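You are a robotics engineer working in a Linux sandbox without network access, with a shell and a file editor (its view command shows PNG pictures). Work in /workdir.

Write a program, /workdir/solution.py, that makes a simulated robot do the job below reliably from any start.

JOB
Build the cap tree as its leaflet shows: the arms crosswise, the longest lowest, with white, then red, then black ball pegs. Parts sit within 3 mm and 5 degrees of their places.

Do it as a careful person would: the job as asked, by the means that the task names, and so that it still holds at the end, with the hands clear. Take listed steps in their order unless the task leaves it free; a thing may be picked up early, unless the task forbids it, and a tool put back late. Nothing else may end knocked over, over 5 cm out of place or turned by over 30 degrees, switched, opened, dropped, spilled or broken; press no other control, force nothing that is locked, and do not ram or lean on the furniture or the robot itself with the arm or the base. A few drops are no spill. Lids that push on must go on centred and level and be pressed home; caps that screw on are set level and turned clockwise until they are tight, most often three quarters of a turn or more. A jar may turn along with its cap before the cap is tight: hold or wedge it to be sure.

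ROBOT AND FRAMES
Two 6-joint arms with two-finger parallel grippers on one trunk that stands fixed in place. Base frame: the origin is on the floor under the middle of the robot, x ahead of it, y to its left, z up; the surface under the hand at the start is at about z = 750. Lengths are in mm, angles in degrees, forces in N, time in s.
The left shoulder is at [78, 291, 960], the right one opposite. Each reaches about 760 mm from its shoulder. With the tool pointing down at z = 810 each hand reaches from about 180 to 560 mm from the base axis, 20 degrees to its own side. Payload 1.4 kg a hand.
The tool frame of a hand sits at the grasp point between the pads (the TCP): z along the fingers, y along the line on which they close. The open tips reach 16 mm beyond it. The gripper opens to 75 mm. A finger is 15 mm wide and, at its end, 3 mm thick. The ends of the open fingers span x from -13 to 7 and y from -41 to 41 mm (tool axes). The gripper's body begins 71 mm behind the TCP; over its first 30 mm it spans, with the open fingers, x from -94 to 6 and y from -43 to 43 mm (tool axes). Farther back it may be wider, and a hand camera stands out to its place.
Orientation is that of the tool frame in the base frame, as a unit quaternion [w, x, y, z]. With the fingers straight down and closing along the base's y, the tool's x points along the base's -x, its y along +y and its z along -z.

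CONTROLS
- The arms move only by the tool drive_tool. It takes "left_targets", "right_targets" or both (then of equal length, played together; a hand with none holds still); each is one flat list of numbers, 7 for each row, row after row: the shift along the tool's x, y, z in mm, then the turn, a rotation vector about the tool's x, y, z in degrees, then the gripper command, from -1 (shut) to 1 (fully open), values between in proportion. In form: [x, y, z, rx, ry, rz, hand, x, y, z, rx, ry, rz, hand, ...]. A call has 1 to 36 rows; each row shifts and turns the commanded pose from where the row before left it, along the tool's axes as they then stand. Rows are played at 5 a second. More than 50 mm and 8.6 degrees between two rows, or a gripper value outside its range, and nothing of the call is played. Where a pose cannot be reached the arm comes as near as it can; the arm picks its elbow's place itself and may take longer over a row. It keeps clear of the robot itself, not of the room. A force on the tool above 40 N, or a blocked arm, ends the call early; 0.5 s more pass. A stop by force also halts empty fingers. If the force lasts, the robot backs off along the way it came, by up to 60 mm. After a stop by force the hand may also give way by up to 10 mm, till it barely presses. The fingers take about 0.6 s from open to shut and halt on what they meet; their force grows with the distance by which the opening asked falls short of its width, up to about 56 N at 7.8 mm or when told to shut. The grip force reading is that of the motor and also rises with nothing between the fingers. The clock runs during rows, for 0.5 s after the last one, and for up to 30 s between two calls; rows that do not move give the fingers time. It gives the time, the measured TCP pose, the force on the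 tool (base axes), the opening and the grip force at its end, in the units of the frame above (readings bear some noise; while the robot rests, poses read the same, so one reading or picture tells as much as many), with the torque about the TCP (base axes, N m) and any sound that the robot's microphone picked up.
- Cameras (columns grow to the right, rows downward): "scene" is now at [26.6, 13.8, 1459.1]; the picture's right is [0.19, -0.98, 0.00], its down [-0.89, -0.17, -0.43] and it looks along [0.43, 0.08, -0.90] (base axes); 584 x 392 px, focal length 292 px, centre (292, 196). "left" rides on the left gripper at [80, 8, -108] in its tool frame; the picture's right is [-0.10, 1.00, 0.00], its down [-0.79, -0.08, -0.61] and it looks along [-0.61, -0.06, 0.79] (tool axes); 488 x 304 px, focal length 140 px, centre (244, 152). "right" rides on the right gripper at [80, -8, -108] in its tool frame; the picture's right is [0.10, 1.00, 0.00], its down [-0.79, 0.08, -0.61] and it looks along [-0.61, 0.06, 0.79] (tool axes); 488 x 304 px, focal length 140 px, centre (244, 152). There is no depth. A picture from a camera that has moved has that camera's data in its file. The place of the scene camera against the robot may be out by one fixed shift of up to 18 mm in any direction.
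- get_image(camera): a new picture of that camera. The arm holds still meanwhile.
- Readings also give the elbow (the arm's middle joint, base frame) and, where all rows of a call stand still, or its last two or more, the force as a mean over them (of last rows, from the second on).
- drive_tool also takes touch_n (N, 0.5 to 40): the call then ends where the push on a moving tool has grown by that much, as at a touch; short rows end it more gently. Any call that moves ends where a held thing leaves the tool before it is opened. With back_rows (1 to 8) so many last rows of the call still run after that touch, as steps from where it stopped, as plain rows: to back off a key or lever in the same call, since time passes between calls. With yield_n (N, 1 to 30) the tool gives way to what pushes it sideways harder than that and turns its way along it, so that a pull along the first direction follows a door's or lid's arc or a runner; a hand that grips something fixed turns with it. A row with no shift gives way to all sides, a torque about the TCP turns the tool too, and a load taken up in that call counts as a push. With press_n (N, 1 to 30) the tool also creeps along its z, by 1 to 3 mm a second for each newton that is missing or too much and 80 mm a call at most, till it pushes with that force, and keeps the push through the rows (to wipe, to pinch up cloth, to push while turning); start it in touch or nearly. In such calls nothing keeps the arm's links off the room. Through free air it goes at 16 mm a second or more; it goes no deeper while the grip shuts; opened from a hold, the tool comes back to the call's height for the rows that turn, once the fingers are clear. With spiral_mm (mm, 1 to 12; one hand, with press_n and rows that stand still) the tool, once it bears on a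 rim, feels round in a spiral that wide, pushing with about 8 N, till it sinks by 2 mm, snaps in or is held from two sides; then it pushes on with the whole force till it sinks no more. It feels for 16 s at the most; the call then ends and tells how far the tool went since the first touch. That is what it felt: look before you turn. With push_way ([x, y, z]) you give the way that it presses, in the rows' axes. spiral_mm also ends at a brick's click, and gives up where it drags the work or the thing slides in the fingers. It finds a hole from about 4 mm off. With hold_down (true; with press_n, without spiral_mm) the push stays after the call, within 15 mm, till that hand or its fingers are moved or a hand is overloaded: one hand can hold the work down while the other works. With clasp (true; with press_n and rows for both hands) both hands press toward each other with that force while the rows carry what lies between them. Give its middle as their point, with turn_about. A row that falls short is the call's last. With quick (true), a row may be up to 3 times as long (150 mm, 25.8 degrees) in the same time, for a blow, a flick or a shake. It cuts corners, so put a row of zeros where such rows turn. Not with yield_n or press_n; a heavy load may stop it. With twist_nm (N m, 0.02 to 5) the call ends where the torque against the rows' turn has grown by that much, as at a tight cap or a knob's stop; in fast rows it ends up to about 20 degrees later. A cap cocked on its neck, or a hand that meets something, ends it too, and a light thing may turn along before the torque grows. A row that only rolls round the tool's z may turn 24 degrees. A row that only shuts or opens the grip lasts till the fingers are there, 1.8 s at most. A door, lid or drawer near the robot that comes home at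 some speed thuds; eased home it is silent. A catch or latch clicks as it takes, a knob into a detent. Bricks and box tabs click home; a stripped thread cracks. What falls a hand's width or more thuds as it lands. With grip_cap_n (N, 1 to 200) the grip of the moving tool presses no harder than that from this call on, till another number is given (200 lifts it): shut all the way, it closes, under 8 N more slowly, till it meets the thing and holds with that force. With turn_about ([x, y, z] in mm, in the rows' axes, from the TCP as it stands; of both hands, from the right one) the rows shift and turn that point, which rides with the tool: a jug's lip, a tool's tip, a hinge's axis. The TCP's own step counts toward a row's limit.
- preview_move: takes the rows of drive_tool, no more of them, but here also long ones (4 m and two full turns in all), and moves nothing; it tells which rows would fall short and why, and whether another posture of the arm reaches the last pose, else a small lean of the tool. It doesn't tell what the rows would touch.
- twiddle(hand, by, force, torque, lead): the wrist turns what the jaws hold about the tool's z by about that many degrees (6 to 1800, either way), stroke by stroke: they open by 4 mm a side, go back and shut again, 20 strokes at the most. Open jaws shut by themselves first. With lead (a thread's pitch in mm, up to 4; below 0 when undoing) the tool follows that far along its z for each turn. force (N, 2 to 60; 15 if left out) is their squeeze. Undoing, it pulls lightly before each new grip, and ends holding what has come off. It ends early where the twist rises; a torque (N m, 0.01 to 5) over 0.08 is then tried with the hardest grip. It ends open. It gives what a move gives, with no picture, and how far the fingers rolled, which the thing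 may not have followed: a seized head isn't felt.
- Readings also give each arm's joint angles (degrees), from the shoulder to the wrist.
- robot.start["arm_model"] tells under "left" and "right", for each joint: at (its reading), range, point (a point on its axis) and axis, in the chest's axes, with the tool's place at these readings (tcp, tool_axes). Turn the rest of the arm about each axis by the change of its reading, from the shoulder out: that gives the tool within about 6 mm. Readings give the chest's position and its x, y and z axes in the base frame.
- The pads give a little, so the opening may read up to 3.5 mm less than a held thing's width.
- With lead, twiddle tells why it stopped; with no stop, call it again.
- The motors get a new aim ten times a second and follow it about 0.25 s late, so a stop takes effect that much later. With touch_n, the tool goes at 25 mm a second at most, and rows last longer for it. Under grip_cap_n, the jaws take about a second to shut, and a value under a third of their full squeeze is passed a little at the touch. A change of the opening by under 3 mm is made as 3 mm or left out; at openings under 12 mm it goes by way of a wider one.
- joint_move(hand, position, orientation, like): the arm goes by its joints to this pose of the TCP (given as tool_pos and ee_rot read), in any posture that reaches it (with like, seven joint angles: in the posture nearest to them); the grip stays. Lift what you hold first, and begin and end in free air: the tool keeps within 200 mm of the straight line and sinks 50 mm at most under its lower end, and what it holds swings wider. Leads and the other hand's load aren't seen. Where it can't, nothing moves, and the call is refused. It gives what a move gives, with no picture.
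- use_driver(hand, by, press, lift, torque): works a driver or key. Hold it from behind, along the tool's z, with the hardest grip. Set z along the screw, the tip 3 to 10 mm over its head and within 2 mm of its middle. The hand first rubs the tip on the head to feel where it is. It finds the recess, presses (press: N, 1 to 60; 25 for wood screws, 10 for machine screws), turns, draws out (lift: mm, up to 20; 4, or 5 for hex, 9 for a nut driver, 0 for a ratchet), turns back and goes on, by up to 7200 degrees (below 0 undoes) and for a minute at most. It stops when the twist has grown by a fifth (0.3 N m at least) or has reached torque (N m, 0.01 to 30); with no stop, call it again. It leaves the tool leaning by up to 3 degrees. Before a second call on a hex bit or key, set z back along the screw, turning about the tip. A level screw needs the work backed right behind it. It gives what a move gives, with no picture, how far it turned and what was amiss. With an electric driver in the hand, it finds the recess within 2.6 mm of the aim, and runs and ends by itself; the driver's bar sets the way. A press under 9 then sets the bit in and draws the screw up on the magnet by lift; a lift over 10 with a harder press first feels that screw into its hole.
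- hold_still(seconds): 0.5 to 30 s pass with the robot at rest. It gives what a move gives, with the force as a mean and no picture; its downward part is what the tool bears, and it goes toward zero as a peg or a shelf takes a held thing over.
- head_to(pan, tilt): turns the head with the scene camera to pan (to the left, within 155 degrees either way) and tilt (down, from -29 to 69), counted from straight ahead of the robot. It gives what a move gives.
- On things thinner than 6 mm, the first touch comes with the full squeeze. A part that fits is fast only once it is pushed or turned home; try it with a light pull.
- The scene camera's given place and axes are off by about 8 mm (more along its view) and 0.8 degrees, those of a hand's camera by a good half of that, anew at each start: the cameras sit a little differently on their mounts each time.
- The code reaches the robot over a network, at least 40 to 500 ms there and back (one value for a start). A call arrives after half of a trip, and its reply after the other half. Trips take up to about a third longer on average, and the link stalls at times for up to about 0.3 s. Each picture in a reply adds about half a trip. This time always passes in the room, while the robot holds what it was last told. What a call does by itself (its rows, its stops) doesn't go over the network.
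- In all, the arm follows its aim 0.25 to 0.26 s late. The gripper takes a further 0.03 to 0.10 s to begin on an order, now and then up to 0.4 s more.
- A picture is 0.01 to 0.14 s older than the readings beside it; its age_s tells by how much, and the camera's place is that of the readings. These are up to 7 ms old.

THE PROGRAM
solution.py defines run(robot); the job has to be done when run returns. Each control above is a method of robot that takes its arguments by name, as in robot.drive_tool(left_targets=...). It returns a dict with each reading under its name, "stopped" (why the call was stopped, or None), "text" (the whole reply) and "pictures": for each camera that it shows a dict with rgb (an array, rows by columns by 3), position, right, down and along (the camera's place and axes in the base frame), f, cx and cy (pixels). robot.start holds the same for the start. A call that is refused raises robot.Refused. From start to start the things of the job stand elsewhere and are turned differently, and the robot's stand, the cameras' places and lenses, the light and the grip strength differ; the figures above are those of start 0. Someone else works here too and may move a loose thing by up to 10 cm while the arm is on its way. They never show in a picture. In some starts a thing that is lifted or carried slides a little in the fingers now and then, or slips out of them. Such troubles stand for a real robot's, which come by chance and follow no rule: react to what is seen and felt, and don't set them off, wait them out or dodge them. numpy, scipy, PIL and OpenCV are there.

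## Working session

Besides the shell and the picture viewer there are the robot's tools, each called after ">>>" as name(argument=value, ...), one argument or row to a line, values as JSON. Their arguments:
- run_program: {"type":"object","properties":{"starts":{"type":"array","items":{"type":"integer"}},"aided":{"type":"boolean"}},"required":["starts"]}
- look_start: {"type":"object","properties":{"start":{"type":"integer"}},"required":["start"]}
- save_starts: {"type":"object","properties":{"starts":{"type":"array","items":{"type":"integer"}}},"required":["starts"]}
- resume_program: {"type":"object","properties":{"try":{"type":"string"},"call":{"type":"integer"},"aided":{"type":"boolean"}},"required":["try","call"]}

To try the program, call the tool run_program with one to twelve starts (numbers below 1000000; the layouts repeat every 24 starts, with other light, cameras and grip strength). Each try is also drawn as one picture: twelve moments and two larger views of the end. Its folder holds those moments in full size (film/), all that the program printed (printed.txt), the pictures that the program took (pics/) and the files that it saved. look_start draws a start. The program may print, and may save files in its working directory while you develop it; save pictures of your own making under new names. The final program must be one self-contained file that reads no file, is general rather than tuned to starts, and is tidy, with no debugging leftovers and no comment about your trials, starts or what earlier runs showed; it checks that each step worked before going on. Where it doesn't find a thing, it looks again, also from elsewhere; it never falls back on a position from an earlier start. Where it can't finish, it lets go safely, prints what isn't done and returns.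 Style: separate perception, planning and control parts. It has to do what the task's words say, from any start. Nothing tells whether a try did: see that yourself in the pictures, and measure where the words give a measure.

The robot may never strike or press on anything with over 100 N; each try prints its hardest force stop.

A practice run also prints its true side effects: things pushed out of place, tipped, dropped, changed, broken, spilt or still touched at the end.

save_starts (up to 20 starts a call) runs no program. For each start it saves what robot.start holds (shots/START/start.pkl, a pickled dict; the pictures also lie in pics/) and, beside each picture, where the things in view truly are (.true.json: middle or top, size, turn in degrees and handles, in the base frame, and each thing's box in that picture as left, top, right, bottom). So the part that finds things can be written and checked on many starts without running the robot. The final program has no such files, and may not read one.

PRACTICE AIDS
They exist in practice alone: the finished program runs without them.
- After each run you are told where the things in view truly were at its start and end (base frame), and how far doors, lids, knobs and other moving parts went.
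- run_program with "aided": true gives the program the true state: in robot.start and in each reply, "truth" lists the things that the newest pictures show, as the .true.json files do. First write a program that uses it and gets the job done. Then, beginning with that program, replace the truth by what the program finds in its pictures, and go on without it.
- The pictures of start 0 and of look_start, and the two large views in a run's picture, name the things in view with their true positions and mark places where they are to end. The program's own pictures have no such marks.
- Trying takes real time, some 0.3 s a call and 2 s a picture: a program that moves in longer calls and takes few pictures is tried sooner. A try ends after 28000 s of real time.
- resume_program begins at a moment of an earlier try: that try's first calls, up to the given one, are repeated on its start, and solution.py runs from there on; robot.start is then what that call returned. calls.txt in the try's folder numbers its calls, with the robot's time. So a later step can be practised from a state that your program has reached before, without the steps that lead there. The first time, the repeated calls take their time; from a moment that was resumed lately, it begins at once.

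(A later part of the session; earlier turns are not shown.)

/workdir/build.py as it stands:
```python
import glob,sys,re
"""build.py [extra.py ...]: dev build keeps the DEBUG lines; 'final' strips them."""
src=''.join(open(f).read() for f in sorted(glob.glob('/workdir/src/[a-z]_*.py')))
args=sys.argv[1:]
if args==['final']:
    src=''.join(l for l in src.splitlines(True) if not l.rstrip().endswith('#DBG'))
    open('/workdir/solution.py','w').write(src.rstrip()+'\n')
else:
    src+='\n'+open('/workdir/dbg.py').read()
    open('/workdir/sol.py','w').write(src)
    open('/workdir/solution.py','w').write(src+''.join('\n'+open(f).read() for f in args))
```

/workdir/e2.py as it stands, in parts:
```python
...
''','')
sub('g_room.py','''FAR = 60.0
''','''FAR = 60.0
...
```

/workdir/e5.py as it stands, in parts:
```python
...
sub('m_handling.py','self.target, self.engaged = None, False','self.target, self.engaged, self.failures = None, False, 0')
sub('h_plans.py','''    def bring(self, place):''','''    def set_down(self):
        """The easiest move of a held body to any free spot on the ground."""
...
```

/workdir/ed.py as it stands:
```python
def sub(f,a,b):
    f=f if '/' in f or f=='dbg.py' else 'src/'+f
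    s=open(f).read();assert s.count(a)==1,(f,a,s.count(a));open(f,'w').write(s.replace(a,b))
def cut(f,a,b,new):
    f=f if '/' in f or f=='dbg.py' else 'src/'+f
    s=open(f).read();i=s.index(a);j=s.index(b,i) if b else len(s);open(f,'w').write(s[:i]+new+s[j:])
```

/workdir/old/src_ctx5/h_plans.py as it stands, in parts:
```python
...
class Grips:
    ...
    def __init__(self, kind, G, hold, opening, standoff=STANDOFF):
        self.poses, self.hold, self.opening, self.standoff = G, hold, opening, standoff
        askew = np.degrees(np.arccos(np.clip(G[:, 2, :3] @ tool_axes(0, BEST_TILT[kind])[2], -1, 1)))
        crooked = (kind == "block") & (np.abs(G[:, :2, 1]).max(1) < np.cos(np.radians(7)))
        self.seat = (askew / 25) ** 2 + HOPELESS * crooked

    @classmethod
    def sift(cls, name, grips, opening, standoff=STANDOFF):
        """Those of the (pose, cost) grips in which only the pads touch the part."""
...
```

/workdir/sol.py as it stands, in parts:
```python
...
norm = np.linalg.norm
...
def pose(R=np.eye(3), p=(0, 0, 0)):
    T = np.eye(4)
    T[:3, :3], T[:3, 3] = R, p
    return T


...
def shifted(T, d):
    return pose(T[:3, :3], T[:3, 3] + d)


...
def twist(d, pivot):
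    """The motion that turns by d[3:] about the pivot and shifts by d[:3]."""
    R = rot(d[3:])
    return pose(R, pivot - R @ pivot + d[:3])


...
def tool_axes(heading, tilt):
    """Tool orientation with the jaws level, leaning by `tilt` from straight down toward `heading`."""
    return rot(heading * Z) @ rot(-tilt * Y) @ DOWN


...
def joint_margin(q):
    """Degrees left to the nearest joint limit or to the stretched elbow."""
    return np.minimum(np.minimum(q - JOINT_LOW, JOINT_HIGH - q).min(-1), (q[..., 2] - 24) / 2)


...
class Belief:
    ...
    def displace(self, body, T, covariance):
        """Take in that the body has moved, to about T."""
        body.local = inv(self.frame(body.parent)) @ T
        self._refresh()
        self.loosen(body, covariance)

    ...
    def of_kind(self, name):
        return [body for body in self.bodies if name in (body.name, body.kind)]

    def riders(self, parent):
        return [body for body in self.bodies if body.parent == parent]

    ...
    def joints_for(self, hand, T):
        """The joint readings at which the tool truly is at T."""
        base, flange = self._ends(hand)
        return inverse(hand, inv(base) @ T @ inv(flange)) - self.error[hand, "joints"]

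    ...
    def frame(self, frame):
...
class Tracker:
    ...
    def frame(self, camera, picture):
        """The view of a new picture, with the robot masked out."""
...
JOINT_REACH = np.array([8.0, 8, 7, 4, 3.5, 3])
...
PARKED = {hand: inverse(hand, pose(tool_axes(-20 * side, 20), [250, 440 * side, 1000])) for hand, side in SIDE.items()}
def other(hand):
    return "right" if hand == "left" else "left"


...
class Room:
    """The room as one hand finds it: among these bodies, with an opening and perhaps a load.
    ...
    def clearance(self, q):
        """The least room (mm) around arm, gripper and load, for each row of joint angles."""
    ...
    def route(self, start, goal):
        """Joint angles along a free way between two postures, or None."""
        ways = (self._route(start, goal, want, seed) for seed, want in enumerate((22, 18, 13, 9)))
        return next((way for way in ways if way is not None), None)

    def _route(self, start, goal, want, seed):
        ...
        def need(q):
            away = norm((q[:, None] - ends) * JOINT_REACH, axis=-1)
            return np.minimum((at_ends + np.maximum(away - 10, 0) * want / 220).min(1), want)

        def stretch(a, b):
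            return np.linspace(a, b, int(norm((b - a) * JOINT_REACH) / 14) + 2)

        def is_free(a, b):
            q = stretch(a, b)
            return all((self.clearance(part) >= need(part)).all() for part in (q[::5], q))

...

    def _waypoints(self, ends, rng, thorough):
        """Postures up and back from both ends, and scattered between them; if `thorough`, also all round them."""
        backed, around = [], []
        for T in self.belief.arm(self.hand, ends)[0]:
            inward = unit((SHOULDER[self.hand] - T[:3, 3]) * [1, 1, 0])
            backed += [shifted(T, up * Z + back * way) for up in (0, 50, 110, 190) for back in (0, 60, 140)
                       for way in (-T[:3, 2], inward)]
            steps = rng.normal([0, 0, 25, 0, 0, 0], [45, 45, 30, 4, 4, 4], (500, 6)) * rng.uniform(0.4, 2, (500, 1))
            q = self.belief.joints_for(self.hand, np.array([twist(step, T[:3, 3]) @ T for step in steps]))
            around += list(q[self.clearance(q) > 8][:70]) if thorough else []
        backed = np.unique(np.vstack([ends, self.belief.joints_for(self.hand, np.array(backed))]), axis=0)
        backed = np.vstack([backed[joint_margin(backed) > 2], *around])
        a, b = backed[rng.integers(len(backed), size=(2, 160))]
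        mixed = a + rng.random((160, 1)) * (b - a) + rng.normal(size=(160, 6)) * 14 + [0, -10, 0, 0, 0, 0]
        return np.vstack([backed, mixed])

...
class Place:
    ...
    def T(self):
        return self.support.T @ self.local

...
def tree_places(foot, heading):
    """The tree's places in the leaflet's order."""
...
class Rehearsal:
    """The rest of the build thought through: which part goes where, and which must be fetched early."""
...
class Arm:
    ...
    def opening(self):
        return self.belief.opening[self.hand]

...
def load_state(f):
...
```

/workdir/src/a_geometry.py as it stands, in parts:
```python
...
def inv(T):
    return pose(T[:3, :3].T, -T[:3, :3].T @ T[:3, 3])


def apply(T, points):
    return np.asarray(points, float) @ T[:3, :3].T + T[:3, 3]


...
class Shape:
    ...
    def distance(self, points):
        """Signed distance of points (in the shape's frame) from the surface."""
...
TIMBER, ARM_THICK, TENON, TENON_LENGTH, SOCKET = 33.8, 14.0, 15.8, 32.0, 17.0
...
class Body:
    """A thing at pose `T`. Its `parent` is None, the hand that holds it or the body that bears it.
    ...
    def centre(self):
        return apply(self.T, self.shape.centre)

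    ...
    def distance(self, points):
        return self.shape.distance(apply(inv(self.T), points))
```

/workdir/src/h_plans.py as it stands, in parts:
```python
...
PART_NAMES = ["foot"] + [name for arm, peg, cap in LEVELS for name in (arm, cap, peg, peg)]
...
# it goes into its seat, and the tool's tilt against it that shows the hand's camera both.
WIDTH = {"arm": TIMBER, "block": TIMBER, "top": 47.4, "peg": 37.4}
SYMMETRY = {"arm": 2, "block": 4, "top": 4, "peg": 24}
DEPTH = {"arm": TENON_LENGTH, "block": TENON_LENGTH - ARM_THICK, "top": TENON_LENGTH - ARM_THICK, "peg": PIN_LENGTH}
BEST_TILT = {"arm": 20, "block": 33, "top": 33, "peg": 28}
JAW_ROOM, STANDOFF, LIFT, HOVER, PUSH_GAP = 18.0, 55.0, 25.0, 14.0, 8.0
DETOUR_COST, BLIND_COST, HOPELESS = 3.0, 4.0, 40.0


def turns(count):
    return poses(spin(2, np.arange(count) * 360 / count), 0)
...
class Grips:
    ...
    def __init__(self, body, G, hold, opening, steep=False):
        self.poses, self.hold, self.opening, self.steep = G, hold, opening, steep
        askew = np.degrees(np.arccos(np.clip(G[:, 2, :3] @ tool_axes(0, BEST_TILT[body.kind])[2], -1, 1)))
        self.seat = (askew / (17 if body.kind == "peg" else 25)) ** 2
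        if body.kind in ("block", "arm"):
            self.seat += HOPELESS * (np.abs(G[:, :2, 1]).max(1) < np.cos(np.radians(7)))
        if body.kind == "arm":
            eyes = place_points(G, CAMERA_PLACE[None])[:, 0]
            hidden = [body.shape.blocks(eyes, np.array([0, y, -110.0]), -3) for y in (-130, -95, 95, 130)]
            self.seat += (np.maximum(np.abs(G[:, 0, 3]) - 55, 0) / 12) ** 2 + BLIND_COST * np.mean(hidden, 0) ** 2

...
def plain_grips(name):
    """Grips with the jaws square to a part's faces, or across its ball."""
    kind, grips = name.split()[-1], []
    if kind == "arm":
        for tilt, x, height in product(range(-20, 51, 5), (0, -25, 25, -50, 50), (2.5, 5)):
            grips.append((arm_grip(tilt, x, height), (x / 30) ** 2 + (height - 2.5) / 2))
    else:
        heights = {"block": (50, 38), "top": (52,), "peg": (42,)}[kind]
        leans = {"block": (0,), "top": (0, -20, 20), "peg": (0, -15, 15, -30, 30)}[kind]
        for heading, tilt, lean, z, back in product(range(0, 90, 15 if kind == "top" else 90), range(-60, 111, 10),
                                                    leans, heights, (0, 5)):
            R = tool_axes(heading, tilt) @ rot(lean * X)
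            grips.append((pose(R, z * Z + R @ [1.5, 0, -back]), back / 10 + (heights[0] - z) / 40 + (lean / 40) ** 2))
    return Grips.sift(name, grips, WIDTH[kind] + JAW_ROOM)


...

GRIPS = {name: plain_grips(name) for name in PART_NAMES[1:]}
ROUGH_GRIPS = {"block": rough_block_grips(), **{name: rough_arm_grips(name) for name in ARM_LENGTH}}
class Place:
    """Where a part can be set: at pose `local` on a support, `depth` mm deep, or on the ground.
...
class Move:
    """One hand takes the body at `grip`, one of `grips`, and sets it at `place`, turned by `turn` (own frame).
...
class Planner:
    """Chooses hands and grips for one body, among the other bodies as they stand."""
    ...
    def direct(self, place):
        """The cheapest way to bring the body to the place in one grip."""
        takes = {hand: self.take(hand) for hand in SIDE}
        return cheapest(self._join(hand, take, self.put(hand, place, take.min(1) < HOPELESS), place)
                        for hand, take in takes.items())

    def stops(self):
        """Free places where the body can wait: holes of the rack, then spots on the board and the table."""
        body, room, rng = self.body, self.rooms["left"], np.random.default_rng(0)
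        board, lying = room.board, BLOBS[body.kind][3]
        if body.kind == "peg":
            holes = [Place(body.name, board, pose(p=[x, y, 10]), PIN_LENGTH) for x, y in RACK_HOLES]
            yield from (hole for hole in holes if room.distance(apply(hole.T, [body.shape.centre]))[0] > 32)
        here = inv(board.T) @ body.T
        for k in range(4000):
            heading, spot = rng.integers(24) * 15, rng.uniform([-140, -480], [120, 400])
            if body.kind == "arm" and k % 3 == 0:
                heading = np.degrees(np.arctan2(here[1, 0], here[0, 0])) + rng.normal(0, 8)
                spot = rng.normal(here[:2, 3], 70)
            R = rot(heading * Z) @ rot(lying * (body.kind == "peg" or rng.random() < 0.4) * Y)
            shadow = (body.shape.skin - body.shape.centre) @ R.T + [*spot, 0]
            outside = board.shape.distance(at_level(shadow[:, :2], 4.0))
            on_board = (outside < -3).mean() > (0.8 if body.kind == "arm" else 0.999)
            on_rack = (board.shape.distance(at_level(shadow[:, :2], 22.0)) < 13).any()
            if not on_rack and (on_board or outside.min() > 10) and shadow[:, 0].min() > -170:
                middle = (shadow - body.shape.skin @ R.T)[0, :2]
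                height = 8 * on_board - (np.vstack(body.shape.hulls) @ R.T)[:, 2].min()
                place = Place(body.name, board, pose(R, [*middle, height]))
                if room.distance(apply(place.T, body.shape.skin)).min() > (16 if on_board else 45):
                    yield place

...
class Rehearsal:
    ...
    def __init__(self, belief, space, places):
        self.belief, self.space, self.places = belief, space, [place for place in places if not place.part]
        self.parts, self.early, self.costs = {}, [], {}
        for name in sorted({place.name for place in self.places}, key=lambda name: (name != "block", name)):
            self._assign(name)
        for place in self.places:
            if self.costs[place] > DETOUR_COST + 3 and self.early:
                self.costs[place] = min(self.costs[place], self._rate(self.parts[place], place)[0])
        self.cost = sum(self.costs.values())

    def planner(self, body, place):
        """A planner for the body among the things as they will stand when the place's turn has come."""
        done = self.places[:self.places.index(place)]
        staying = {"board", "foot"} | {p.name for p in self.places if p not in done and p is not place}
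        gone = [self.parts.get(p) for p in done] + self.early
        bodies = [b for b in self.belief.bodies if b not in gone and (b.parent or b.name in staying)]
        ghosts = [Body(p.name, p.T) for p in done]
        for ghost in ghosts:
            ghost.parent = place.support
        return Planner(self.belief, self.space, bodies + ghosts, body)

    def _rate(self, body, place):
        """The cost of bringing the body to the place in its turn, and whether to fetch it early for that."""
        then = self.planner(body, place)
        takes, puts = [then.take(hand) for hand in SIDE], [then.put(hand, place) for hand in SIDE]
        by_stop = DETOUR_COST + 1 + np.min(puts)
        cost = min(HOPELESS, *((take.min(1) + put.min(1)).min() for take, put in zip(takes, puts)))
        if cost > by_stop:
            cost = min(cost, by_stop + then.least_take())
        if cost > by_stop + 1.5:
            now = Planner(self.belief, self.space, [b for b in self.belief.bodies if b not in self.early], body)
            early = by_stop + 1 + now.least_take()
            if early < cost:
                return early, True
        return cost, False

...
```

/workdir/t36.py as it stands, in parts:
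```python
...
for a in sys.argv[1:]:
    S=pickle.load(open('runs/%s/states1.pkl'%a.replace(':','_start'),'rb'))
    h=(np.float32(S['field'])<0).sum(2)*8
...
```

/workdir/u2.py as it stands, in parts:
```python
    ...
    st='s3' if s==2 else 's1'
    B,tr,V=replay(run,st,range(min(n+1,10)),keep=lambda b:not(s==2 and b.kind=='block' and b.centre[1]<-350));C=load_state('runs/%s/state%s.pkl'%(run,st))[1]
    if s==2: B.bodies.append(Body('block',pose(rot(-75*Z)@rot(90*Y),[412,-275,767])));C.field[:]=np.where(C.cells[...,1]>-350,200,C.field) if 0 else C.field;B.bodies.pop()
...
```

```bash
cd /workdir && export OMP_NUM_THREADS=1 && cat > t38.py <<'E'
"""t38.py RUN_start: plan costs with the foot moved"""
from sol import *
import sys,time
for a in sys.argv[1:]:
    B,C,S,_=load_state('runs/%s/states1.pkl'%a.replace(':','_start'))
    foot=B.of_kind('foot')[0];T0=foot.T.copy();print(a,T0[:2,3],'yaw %.0f'%np.degrees(np.arctan2(T0[1,0],T0[0,0])))
    for dx,dy,dz in ((0,0,0),(-45,0,0),(0,0,25),(0,0,-25),(-45,0,25),(-45,0,-25)):
        B.displace(foot,twist(np.array([dx,dy,0,0,0,dz],float),T0[:3,3])@T0,np.zeros((6,6)))
        for h in (0,90):
            t=time.time();R=Rehearsal(B,S,tree_places(foot,h))
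            print('  ',dx,dy,dz,'h',h,'sum %.1f'%R.cost,' '.join('%.0f%s'%(R.costs[p],'E'*(R.parts[p] in R.early)) for p in R.places),'(%.0fs)'%(time.time()-t),flush=True)
E
(python3 t38.py 023:62 023:50 > o1.txt &  python3 t38.py 023:25 023:54 > o2.txt; wait); cat o1.txt o2.txt
```

```text
023:62 [518.4  72. ] yaw -89
   0 0 0 h 0 sum 69.3 1 5E 0 0 1 11E 4 0 40 4 1 2 (4s)
   0 0 0 h 90 sum 42.3 0 4 2 0 4 11E 0 1 2 4 0 13 (4s)
   -45 0 0 h 0 sum 60.2 0 1 0 0 1 10E 2 0 40 4 0 2 (4s)
   -45 0 0 h 90 sum 27.1 0 1 1 0 2 10E 0 0 2 4 1 5 (4s)
   0 0 25 h 0 sum 34.9 0 16E 1 0 2 1 2 0 5 3 0 4 (4s)
   0 0 25 h 90 sum 38.9 1 16E 2 0 1 1 0 2 6 3 2 4 (4s)
   0 0 -25 h 0 sum 42.2 6 2 0 0 1 12E 4 0 10 4 2 2 (4s)
   0 0 -25 h 90 sum 43.2 0 1 4 0 8 12E 0 0 2 4 1 11 (4s)
   -45 0 25 h 0 sum 28.0 0 9 0 0 1 5E 1 0 6E 3 0 2 (5s)
   -45 0 25 h 90 sum 26.9 0 0 0 0 1 10E 0 1 7E 3 1 3 (4s)
   -45 0 -25 h 0 sum 31.2 2 0 0 0 1 10E 2 0 7 3 5 1 (4s)
   -45 0 -25 h 90 sum 28.8 0 9 2 0 7 1 0 0 1 3 1 5 (3s)
023:50 [489.   72.3] yaw -91
   0 0 0 h 0 sum 58.6 0 2 0 0 1 5E 6 0 40 1 1 2 (3s)
   0 0 0 h 90 sum 23.7 0 2 2 0 2 5E 0 2 2 1 2 7 (4s)
   -45 0 0 h 0 sum 19.8 0 0 0 0 0 2 1 4 8E 1 1 1 (4s)
   -45 0 0 h 90 sum 19.7 0 5E 1 0 1 2 0 1 5 1 1 3 (4s)
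   0 0 25 h 0 sum 17.1 0 0 0 0 1 2 1 0 7E 1 1 2 (3s)
   0 0 25 h 90 sum 22.3 0 5E 1 0 1 2 0 1 7E 1 1 3 (3s)
   0 0 -25 h 0 sum 25.1 3 5E 0 0 0 2 3 0 7 2 2 1 (3s)
   0 0 -25 h 90 sum 21.2 0 0 2 0 7 2 0 1 1 2 1 5 (3s)
   -45 0 25 h 0 sum 15.5 0 0 0 0 0 2 0 2 6E 1 1 2 (4s)
   -45 0 25 h 90 sum 18.9 0 5E 0 0 0 2 0 0 7E 1 1 2 (4s)
   -45 0 -25 h 0 sum 18.1 1 3 0 0 0 2 2 0 7 1 1 1 (4s)
   -45 0 -25 h 90 sum 16.7 0 0 1 0 5 2 0 0 2 1 1 4 (3s)
023:25 [480.1 136.5] yaw -4
   0 0 0 h 0 sum 35.9 0 5E 1 0 2 6 0 2 6E 3 2 9 (4s)
   0 0 0 h 90 sum 63.3 0 1 0 0 0 6 0 6 40 3 2 5E (5s)
   -45 0 0 h 0 sum 21.6 0 3 0 0 1 5E 0 0 3 1 2 6 (4s)
   -45 0 0 h 90 sum 24.9 0 3 0 0 0 2 0 1 11E 1 1 5E (4s)
   0 0 25 h 0 sum 25.9 0 4 0 0 0 6E 0 3 6 2 2 2 (4s)
   0 0 25 h 90 sum 27.2 0 1 0 0 0 7E 0 6E 6E 2 3 0 (4s)
   0 0 -25 h 0 sum 32.4 0 3 1 0 7 2 0 0 4 4 4 6 (3s)
   0 0 -25 h 90 sum 31.8 1 3 0 0 0 5E 0 2 9E 4 2 5 (4s)
   -45 0 25 h 0 sum 17.0 0 3 0 0 0 5E 0 1 1 2 1 3 (4s)
   -45 0 25 h 90 sum 24.6 0 1 0 0 0 6 0 5 4 2 2 4 (4s)
   -45 0 -25 h 0 sum 23.7 0 2 1 0 5 1 0 0 5 3 1 4 (3s)
   -45 0 -25 h 90 sum 22.0 0 2 1 0 0 1 1 1 7E 3 1 4 (3s)
023:54 [483.   19.6] yaw -91
   0 0 0 h 0 sum 63.9 1 6 0 1 1 5E 4 0 40 3 2 1 (4s)
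   0 0 0 h 90 sum 29.9 0 0 2 0 3 7E 3 0 2 3 1 9 (3s)
   -45 0 0 h 0 sum 23.2 0 6 0 1 1 0 2 0 7E 3 2 0 (4s)
   -45 0 0 h 90 sum 25.5 0 0 2 0 1 7E 2 0 6 3 0 5 (3s)
   0 0 25 h 0 sum 31.0 0 1 0 1 3 7E 6 0 7E 3 2 2 (4s)
   0 0 25 h 90 sum 28.3 1 0 3 0 1 7E 2 0 7E 3 0 4 (4s)
   0 0 -25 h 0 sum 25.0 5 0 0 2 1 7E 2 0 3 3 2 1 (4s)
   0 0 -25 h 90 sum 29.1 0 6 2 0 5 1 4 0 2 3 1 4 (3s)
   -45 0 25 h 0 sum 26.6 0 5E 0 0 1 4 4 0 6E 3 2 1 (4s)
   -45 0 25 h 90 sum 20.0 0 0 2 0 0 4 1 0 6E 3 0 3 (4s)
   -45 0 -25 h 0 sum 23.2 1 6 0 3 0 0 1 0 6 3 2 0 (3s)
   -45 0 -25 h 90 sum 22.8 0 6 1 0 5 0 3 0 2 3 1 3 (3s)
```

```bash
cd /workdir && for r in 62 25; do L=runs/023_start$r/log.txt; n=$(grep -n "MOVE black peg" $L | sed -n 2p | cut -d: -f1); tail -n +$n $L | grep "MOVE\|ready\|MISS\|TROUBLE\|  held" | grep -v "^MISS" | sed 's/black peg //; s/ bt.*relerr/ rel/' | cut -c1-135 | head -42; done
```

```text
MOVE [ 509.9 -251.5  791.8] right cost 13.1 stop [364.  265.7 764.3] t72 griptilt 29 op 55 z [  8.  49. -87.] [ 17.  66. -73.]
   held [ 509.1 -251.3  814.2] tilt 0 err [-2.3 -1.4 -0.3 -0.   0.8]
MOVE [356.6 230.2 777.9] left cost 9.1 direct griptilt 70 op 55 z [   3.    4. -100.] [ 28. -90. -33.]
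   held [354.3 230.7 802.2] tilt 70 err [-0.1  2.3  0.4 -0.  -2.4]
TROUBLE the sits badly in the hand
MOVE [354.3 230.7 802.2] left cost 13.1 stop [323.3 299.3 764.3] t73 griptilt 68 op 55 z [ 12.   1. -99.] [   0.   -7. -100.]
MOVE [322.6 338.2 776.9] left cost 9.2 direct griptilt 70 op 55 z [   0.    0. -100.] [ 28. -90. -33.]
   held [320.4 336.8 801.8] tilt 69 err [ 2.1  0.9 -0.2 -0.  -3.2]
   ready off [ 0.1  1.5 15.2 -0.   0.3  0. ] rel [-0.8  1.8 -0.1  0.5 -4. ]
   ready off [-0.6  1.2 14.7 -0.3  0.  -0. ] rel [-1.7 -0.4 -0.6 -0.1 -4.3]
   ready off [ 0.4  2.8 17.8 -0.1 -0.2 -0. ] rel [-1.8 -0.9 -0.6  0.6 -3.9]
   ready off [ 1.4 -0.6 15.7  0.   0.1  0. ] rel [-0.6  0.6 -0.7  0.7 -4. ]
   ready off [ 2.1  1.1 17.8  0.1 -0.3 -0. ] rel [-1.1 -0.8 -0.5  0.4 -4.8]
   ready off [-2.2  1.  16.2  0.3 -0.   0. ] rel [-1.3 -2.   0.1 -0.1 -4.7]
   ready off [-0.4  0.5 18.7 -0.2 -0.1 -0. ] rel [-0.5 -1.7 -1.4 -0.2 -4.1]
   ready off [-1.   4.8 12.8  0.   0.3  0. ] rel [-0.9  0.7  0.2  0.5 -3.7]
   ready off [ 0.3 -3.2 14.9  0.   0.   0. ] rel [-1.8 -2.5 -0.3  0.2 -5. ]
   ready off [-3.3  1.2 16.3 -0.1 -0.1 -0. ] rel [-1.4 -3.   0.1  0.4 -4. ]
TROUBLE the left hand does not reach that far
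MOVE [ 595.7   73.3 1105.4] left cost 15.5 stop [323.5 299.4 764.3] t73 griptilt 69 op 55 z [ 29. -89. -35.] [  -1.   -5. -100.]
MOVE [325.1 337.3 775.6] left cost 12.0 direct griptilt 70 op 55 z [  -1.    2. -100.] [ 27. -90. -33.]
   held [323.7 336.1 800.6] tilt 69 err [ 1.9  0.9 -0.5 -0.  -3.8]
   ready off [-0.8  1.2 14.8  0.2  0.2  0. ] rel [ 1.3 -7.8 -0.6  0.2 -6.8]
   ready off [-0.6  1.  15.7 -0.1  0.2  0. ] rel [ 0.5 -5.4 -0.5 -0.9 -5.1]
   ready off [-0.7  2.1 15.5  0.3  0.1  0. ] rel [  2.2 -10.   -1.5  -0.5  -6.7]
   ready off [ 1.2 -1.3 16.  -0.1  0.1  0. ] rel [ 1.  -5.3 -0.8 -1.8 -6.1]
   ready off [ 1.3  1.3 13.8  0.3  0.4  0. ] rel [  2.4 -10.3  -0.4  -0.6  -6.7]
   ready off [-1.8  0.6 16.   0.3 -0.1 -0. ] rel [ 0.1 -7.4 -1.1 -1.8 -5.7]
   ready off [-0.2  0.7 13.5  0.1 -0.   0. ] rel [ 0.7 -5.3 -0.8 -0.9 -4.9]
   ready off [-0.7  4.  14.7  0.2  0.2  0. ] rel [ 0.3 -4.3 -0.7 -0.8 -4.9]
   ready off [-0.  -2.1 14.7 -0.1  0.  -0. ] rel [-0.3 -5.5  0.7 -1.9 -6.1]
   ready off [-1.2  3.  19.   0.2 -0.4 -0. ] rel [  2.5 -10.   -1.4  -0.9  -6.8]
   ready off [ 3.2 -0.  16.7  0.3 -0.2 -0. ] rel [-0.1 -9.9 -0.2 -2.4 -5.7]
   ready off [ 2.2  2.6 13.7 -0.1  0.4  0. ] rel [ 0.4 -9.4  0.6 -2.8 -5.1]
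   ready off [-0.9 -1.4 15.6 -0.1  0.2  0. ] rel [ 1.  -6.2 -0.7 -1.9 -5.1]
   ready off [ 4.4  1.4 16.3 -0.1 -0.2 -0. ] rel [ 0.2 -3.7 -0.1 -0.6 -5. ]
   ready off [-3.8 -0.3 16.3 -0.   0.1  0. ] rel [-0.9 -3.5 -1.1  0.1 -5. ]
TROUBLE the does not go into its seat
MOVE [ 593.8   67.  1108.2] left cost 19.7 stop [323.7 299.5 764.3] t73 griptilt 71 op 55 z [ 25. -91. -32.] [  -2.   -2. -100.]
MOVE [323.1 334.3 777.7] left cost 16.3 direct griptilt 81 op 55 z [ -1.  11. -99.] [ 25. -96. -15.]
   held [322.2 333.1 798.1] tilt 72 err [ 0.7  0.8  1.6  0.  -0.6]
   ready off [-0.6  1.2 15.4  0.1  0.1  0. ] rel [-4.6  9.3 -1.2  1.9 -2.9]
MOVE [459.8  -6.2 802.1] left cost 9.7 stop [380.3 394.5 764.3] t72 griptilt 61 op 55 z [ 83.  28. -49.] [  3. -21. -98.]
   held [460.   -4.8 824. ] tilt 0 err [-1.8  1.3  0.5 -0.  -0.2]
TROUBLE no free way for the left arm
MOVE [460.   -4.8 824. ] left cost 9.3 stop [365.  278.5 764.3] t72 griptilt 61 op 55 z [ 82.  28. -49.] [ -8. -19. -98.]
TROUBLE no free way for the left arm
MOVE [460.   -4.8 824. ] left cost 0.0 stop [373.8 441.3 764.3] t72 griptilt 61 op 55 z [ 82.  28. -49.] [-17.  12. -98.]
TROUBLE no free way for the left arm
MOVE [460.   -4.8 824. ] left cost 0.1 stop [457.3 505.5 756.4] t73 griptilt 61 op 55 z [ 82.  28. -49.] [ 17. -12. -98.]
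TROUBLE no free way for the left arm
MOVE [460.   -4.8 824. ] left cost 0.1 stop [352.  394.1 764.3] t72 griptilt 61 op 55 z [ 82.  28. -49.] [-19.  -8. -98.]
TROUBLE no free way for the left arm
MOVE [460.   -4.8 824. ] left cost 0.2 stop [573.7 438.3 764.4] t73 griptilt 61 op 55 z [ 82.  28. -49.] [  2.  21. -98.]
MOVE [562.  400.5 775. ] left cost 10.6 direct griptilt 70 op 55 z [  -1.    1. -100.] [ 16. -93. -33.]
TROUBLE the lies otherwise than thought
MOVE [562.6 400.6 775.6] left cost 10.2 direct griptilt 70 op 55 z [  -4.    1. -100.] [ 16. -93. -33.]
   held [565.6 401.2 800.4] tilt 70 err [ 4.4 -1.7 -0.6  0.  -2.8]
   ready off [ 0.2  0.7 16.1  0.  -0.2 -0. ] rel [-0.2 -4.2  0.7  0.8 -4.9]
   ready off [-0.   1.3 16.8  0.1 -0.   0. ] rel [-0.3 -2.7 -0.6  1.4 -4.9]
   ready off [ 0.5  2.3 15.8 -0.3  0.   0. ] rel [ 0.4 -1.4 -1.1  1.5 -3.8]
   ready off [ 0.1 -0.8 15.8 -0.1  0.1 -0. ] rel [-1.1 -2.7  0.7  1.2 -5.2]
   ready off [ 1.8  0.8 16.  -0.  -0.1 -0. ] rel [-0.4 -0.6 -1.4  2.4 -4.9]
   ready off [-1.4  0.9 16.7 -0.2 -0.1 -0. ] rel [-0.6 -1.7 -0.6  1.7 -5.1]
   ready off [ 0.3  0.3 16.7 -0.2 -0.2 -0. ] rel [-0.9 -1.1 -0.8  2.1 -5. ]
   ready off [ 0.   5.2 15.6  0.4 -0.1 -0. ] rel [-1.2 -1.5 -0.1  1.8 -4.7]
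   ready off [ 1.1 -2.5 14.8  0.  -0.4 -0. ] rel [-1.2 -1.6  0.3  0.9 -4.8]
   ready off [-2.1  2.4 15.2  0.1 -0.1 -0. ] rel [-1.3 -3.6 -0.6  0.9 -5. ]
TROUBLE the left hand does not reach that far
MOVE [ 558.   130.7 1115.3] left cost 11.7 stop [430.2 346.2 764.3] t72 griptilt 70 op 55 z [ 19. -92. -33.] [   1.   -4. -100.]
MOVE [441.8 384.9 776.8] left cost 11.9 direct griptilt 56 op 55 z [ -2. -31. -95.] [ 46. -69. -56.]
   held [442.8 384.6 801.3] tilt 73 err [ 4.3  1.6 -1.   0.   0.1]
   ready off [-0.1  0.1 15.7  0.   0.2  0. ] rel [-1.1 -1.9 -0.1  0.9  0.1]
```

```bash
cd /workdir && export OMP_NUM_THREADS=1 && cat > t39.py <<'E'
"""t39.py RUN_start tK hand: why no way out"""
from sol import *
import sys,time
B,C,S,places=load_state('runs/%s/state%s.pkl'%(sys.argv[1].replace(':','_start'),sys.argv[2]));hand=sys.argv[3]
load=next(iter(B.riders(hand)),None);q=B.joints[hand]
room=Room(B,S,[b for b in B.bodies if b is not load],hand,B.opening[hand],load and (load.shape,load.local),B.joints[other(hand)])
print('q',q,'margin',joint_margin(q),'clear',room.clearance(q[None]),'load',load and load.name)
T=B.frame(hand)
for nm,w in(('back',-T[:3,2]),('up',Z),('down',-Z),('-x',-X),('-y',-Y),('+y',Y)):
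    qq=B.joints_for(hand,np.array([shifted(T,w*d) for d in (10,25,50,80,120)]));print(nm,room.clearance(qq),joint_margin(qq))
for seed,want in enumerate((22,18,13,9,6,6,4)):
    t=time.time();p=room._route(q,PARKED[hand],want,seed);print(want,None if p is None else (len(p),room.clearance(p).min().round(1)),'%.1fs'%(time.time()-t))
E
python3 t39.py 023:25 t127 left; python3 t39.py 022:49 t148 left; python3 t39.py 023:60 t92 left; grep -B12 "TROUBLE no free" runs/023_start60/log.txt | grep MOVE
```

```text
q [ 49.7  40.7 100.2   6.2 144.4  61.1] margin 33.55692753288167 clear [8.2] load black peg
back [14.7 24.2 42.7 68.1 89. ] [33.  32.2 30.9 29.6 28.3]
up [  6.2   6.6   5.1   0.3 -22.4] [33.6 33.6 33.6 33.6 32.5]
down [ -16.4  -37.5  -84.  -204.  -364. ] [33.6 33.6 33.6 33.5 33.5]
-x [11.9 11.9 11.9 11.9 25.7] [33.  32.2 30.9 29.5 28.1]
-y [ 7.6  6.9 11.9 11.9 22.4] [33.1 32.5 30.1 24.3 13.9]
+y [  2.6 -34.5 -43.  -39.9 -62.8] [34.  34.8 36.2 38.1 41.4]
22 (101, np.float64(8.2)) 0.6s
18 None 2.2s
13 None 2.2s
9 (97, np.float64(8.2)) 1.7s
6 None 2.2s
6 None 2.1s
4 None 2.0s
q [ 50.9  45.1  90.7  22.5 149.8  75.3] margin 28.1615815078369 clear [9.8] load black peg
back [16.5 24.6 46.4 70.  90.7] [27.8 27.3 26.6 24.5 14.6]
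up [  8.9   9.4   6.1  -1.9 -22.7] [28.2 28.2 28.2 28.2 27.2]
down [ -12.4  -33.7  -91.1 -199.4 -359.4] [28.2 28.2 28.2 28.2 28.2]
-x [12.9 12.9 12.9 12.9 25.5] [27.8 27.3 26.7 24.9 13.9]
-y [  9.4   9.9  12.9  12.9 -60. ] [27.9 27.5 23.8 16.1 -4.9]
+y [  5.3 -27.5 -52.4 -50.9 -51.8] [28.5 29.  30.  31.5 34.1]
22 (108, np.float64(9.8)) 0.5s
18 None 2.0s
13 (100, np.float64(9.8)) 1.5s
9 None 2.5s
6 None 2.4s
6 None 2.4s
4 None 2.5s
q [ 25.7  31.4  51.6  66.1  58.2 -49.2] margin 13.818914284937314 clear [15.6] load None
back [ 18.8  25.4  45.2 -60.  -60. ] [ 12.9  11.3   7.7  -4.  -13. ]
up [ 17.7  20.8 -60.  -60.  -60. ] [11.4  6.8 -4.8 -4.8 -6.5]
down [  9.7   8.3   8.2   3.5 -49.2] [15.9 18.7 22.5 26.3 30.3]
-x [10.7  1.2 10.4 35.2 73. ] [16.2 19.3 23.6 27.9 32.6]
-y [ 16.5  15.4  14.7 -60.  -60. ] [12.9 11.2  7.5 -2.2 -4.8]
+y [ 17.4  25.3  43.7  71.  191.7] [14.7 15.7 17.1 18.2 14.5]
22 (55, np.float64(15.6)) 0.0s
18 (55, np.float64(15.6)) 0.0s
13 (55, np.float64(15.6)) 0.0s
9 (55, np.float64(15.6)) 0.0s
6 (55, np.float64(15.6)) 0.0s
6 (55, np.float64(15.6)) 0.0s
4 (55, np.float64(15.6)) 0.0s
MOVE red peg [ 373.3 -192.7  802. ] left cost 2.5 direct griptilt 50 op 55 z [ -7. -76. -65.] [ 48. -59. -65.]
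```

```bash
cd /workdir && export OMP_NUM_THREADS=1 && cat > t40.py <<'E'
"""t40.py: routes out of tight places"""
from sol import *
import sys,time
for run,tag,hand in (('023_start25','t127','left'),('022_start49','t148','left'),('023_start62','t191','left')):
    B,C,S,places=load_state('runs/%s/state%s.pkl'%(run,tag))
    load=next(iter(B.riders(hand)),None);q=B.joints[hand]
    room=Room(B,S,[b for b in B.bodies if b is not load],hand,B.opening[hand],load and (load.shape,load.local),B.joints[other(hand)])
    rng=np.random.default_rng(1);out=[]
    while len(out)<8:
        g=B.joints_for(hand,pose(tool_axes(rng.uniform(0,360),rng.uniform(-15,25)),[rng.uniform(300,520),rng.uniform(280,480),830]))
        if room.clearance(g[None])[0]<10: continue
        t=time.time();p=room.route(q,g);out.append('%s/%.1fs'%('NONE' if p is None else len(p),time.time()-t))
    print(run,*out,flush=True)
E
python3 t40.py; python3 - <<'E'
from ed import *
cut('g_room.py','''        def is_free(a, b):''','''    def _waypoints(''','''        def snag(a, b):
            """A posture on the straight way between two that has too little room, or None."""
            q = stretch(a, b)
            for part in (q[::5], q):
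                spare = self.clearance(part) - need(part)
                if spare.min() < 0:
                    return part[spare.argmin()]
            return None

        if snag(start, goal) is None:
            return stretch(start, goal)
        nodes = self._waypoints(ends, np.random.default_rng(seed), seed > 0)
        nodes = np.vstack([ends, nodes[self.clearance(nodes) >= need(nodes)]])
        length = norm((nodes[:, None] - nodes) * JOINT_REACH, axis=-1)
        cost, free = length ** 1.2 + 30, np.zeros(length.shape, bool)
        for _ in range(700):
            before = dijkstra(cost, indices=0, return_predecessors=True)[1]
            if before[1] < 0:
                break
            way = [1]
            while way[-1]:
                way.append(before[way[-1]])
            for a, b in zip(way, way[1:]):
                tight = None if free[a, b] else snag(nodes[a], nodes[b])
                if tight is not None:
                    # Other ways that pass this posture closely are less likely to be free.
                    away = norm((nodes - tight) * JOINT_REACH, axis=-1)
                    cost[(away[:, None] + away - length < 15) & ~free] *= 1.15
                    cost[a, b] = cost[b, a] = 0
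                    break
                free[a, b] = free[b, a] = True
            else:
                return np.vstack([stretch(nodes[b], nodes[a]) for a, b in zip(way, way[1:])][::-1])
        return None

''')
E
python3 build.py; python3 t40.py
```

```text
023_start25 92/1.3s NONE/8.4s NONE/9.4s NONE/8.4s NONE/9.1s NONE/8.3s NONE/8.6s NONE/8.6s
022_start49 97/1.3s NONE/8.1s 110/1.4s 104/1.1s NONE/8.0s NONE/7.9s 98/1.5s NONE/9.0s
023_start62 67/0.1s 53/0.0s 50/0.1s 62/0.1s 48/0.1s 70/0.0s 36/0.1s 54/0.1s
023_start25 92/0.4s 91/0.4s 115/0.5s 108/0.4s 100/0.6s 104/0.4s 100/0.4s 102/0.5s
022_start49 102/0.4s 108/0.6s 110/0.3s 108/0.4s 104/0.4s 114/0.4s 98/0.3s 111/0.5s
023_start62 67/0.1s 53/0.1s 50/0.1s 66/0.1s 53/0.0s 70/0.0s 36/0.0s 55/0.0s
```

```bash
cd /workdir && export OMP_NUM_THREADS=1 && grep -n '"foot"' src/a_geometry.py src/c_vision.py src/d_belief.py; sed -n 1,38p src/d_belief.py | grep -v '^$' | tail -32; python3 - <<'E'
from ed import *
sub('h_plans.py','''WIDTH = {"arm": TIMBER, "block": TIMBER, "top": 47.4, "peg": 37.4}
SYMMETRY = {"arm": 2, "block": 4, "top": 4, "peg": 24}''','''WIDTH = {"foot": TIMBER, "arm": TIMBER, "block": TIMBER, "top": 47.4, "peg": 37.4}
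SYMMETRY = {"foot": 4, "arm": 2, "block": 4, "top": 4, "peg": 24}''')
sub('h_plans.py','''BEST_TILT = {"arm": 20,''','''BEST_TILT = {"foot": 33, "arm": 20,''')
sub('h_plans.py','''DETOUR_COST, BLIND_COST, HOPELESS = 3.0, 4.0, 40.0
''','''DETOUR_COST, BLIND_COST, HOPELESS = 3.0, 4.0, 40.0
# The foot is moved, by this little (mm, degrees), only where that saves so much cost.
FOOT_SHIFT, FOOT_TURN, FOOT_GAIN = 42.0, 24.0, 6.0
''')
sub('h_plans.py','''        self.seat = (askew / (17 if body.kind == "peg" else 25)) ** 2
''','''        self.seat = (askew / 25) ** 2
        if body.kind == "peg":
            self.seat = (askew / 17) ** 2 + (np.maximum(askew - 30, 0) / 6) ** 2
''')
sub('h_plans.py','''        heights = {"block": (50, 38), "top": (52,), "peg": (42,)}[kind]
        leans = {"block": (0,), "top": (0, -20, 20), "peg": (0, -15, 15, -30, 30)}[kind]''','''        heights = {"foot": (72, 62), "block": (50, 38), "top": (52,), "peg": (42,)}[kind]
        leans = {"top": (0, -20, 20), "peg": (0, -15, 15, -30, 30)}.get(kind, (0,))''')
sub('h_plans.py','for name in PART_NAMES[1:]}','for name in PART_NAMES}')
sub('h_plans.py','''            if body.kind == "arm" and k % 3 == 0:
                heading = np.degrees(np.arctan2(here[1, 0], here[0, 0])) + rng.normal(0, 8)
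                spot = rng.normal(here[:2, 3], 70)
''','''            if body.kind == "foot" or (body.kind == "arm" and k % 3 == 0):
                heading = np.degrees(np.arctan2(here[1, 0], here[0, 0])) + rng.normal(0, 8)
                spot = rng.normal(here[:2, 3], 15 if body.kind == "foot" else 70)
''')
sub('h_plans.py','''        self.parts, self.early, self.costs = {}, [], {}
''','''        self.bodies = [places[0].support if body.kind == "foot" else body for body in belief.bodies]
        self.parts, self.early, self.costs = {}, [], {}
''')
sub('h_plans.py','''        bodies = [b for b in self.belief.bodies if b not in gone and''','''        bodies = [b for b in self.bodies if b not in gone and''')
sub('h_plans.py','''[b for b in self.belief.bodies if b not in self.early], body)''','''[b for b in self.bodies if b not in self.early], body)''')
open('src/h_plans.py','a').write('''
def plan_tree(belief, space, foot):
    """The easier of the two ways round in which the tree can stand on this foot."""
    return min((Rehearsal(belief, space, tree_places(foot, heading)) for heading in (0, 90)), key=lambda r: r.cost)


def better_stand(belief, space, plan):
    """A short move of the foot toward the middle of the hands' reach that makes the plan much easier, if any."""
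    foot, board = plan.places[0].support, belief.of_kind("board")[0]
    planner, best, least = Planner(belief, space, belief.bodies, foot), Move(HOPELESS), plan.cost - FOOT_GAIN
    way = board.T[:3, 0] * np.sign(board.T[0, 0] * (400 - foot.centre[0]))
    for shift, yaw in product((FOOT_SHIFT, 0), (0, FOOT_TURN, -FOOT_TURN)):
        T = twist(np.r_[shift * way, 0, 0, yaw], foot.centre) @ foot.T
        skin = apply(T, foot.shape.skin)
        room = min(planner.rooms["left"].distance(skin).min() - 6, 1 - board.distance(skin[skin[:, 2] < T[2, 3] + 1]).max())
        if (shift or yaw) and room > 0 and least > 2 * FOOT_GAIN:
            move = planner.direct(Place(foot.name, board, inv(board.T) @ T))
            move.cost += plan_tree(belief, space, Body(foot.name, T)).cost
            best, least = (move, move.cost) if move.body and move.cost < least else (best, least)
    return best
''')
E
tail -c 1900 src/h_plans.py | head -12
```

```text
# =============================================================================
# Perception: what is believed about the robot and the things
# =============================================================================
ARM_ERRORS = {"base": spread(7, 1.2), "joints": np.diag([1.0, 2, 2, 2, 2, 2]) ** 2, "flange": spread(2, 0.5),
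              "drift": spread(1.5, 0.25), "mount": spread(4, 0.6)}
ORIGIN = np.zeros(3)
def tool_reading(reply, hand):
    w, x, y, z = reply[f"{hand}_ee_rot"]
    return pose(Rotation.from_quat([x, y, z, w]).as_matrix(), reply[f"{hand}_tool_pos"])
def to_base(T, centre, pivot):
    """Matrix that restates a twist about `centre` of frame T as one about the pivot in base axes."""
    return carry_over(pivot - apply(T, centre)) @ np.kron(np.eye(2), T[:3, :3])
class Belief:
    """A Kalman filter over the poses of the things and the errors of the arms and cameras.
    Each source of error has six terms. `sway` says how they move a frame: a hand, a camera
    ("camera", name) or a body.
    """
    def __init__(self, start):
        self.P, self.slots, self.error, self.bodies = np.zeros((0, 0)), {}, {}, []
        self.joints, self.opening, self.mount = {}, {}, {}
        for hand in SIDE:
            for name, covariance in ARM_ERRORS.items():
                self._open((hand, name), covariance)
            self.mount[hand] = inv(tool_reading(start, hand)) @ camera_pose(start["pictures"][hand])
        self._open(("scene", "mount"), spread(13, 1.0))
        self.mount["scene"] = camera_pose(start["pictures"]["scene"])
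        self.read(start)
    def _open(self, key, covariance):
cost, False

    def _assign(self, name):
        places = [place for place in self.places if place.name == name]
        parts = [body for body in self.belief.of_kind(name) if body.parent is None]
        rated = {(body, place): self._rate(body, place) for body in parts for place in places}
        pairings = [list(zip(order, places)) for order in permutations(parts)]
        for body, place in min(pairings, key=lambda pairs: sum(rated[pair][0] for pair in pairs)):
            self.parts[place], self.costs[place] = body, rated[body, place][0]
            self.early += [body] * rated[body, place][1]
```

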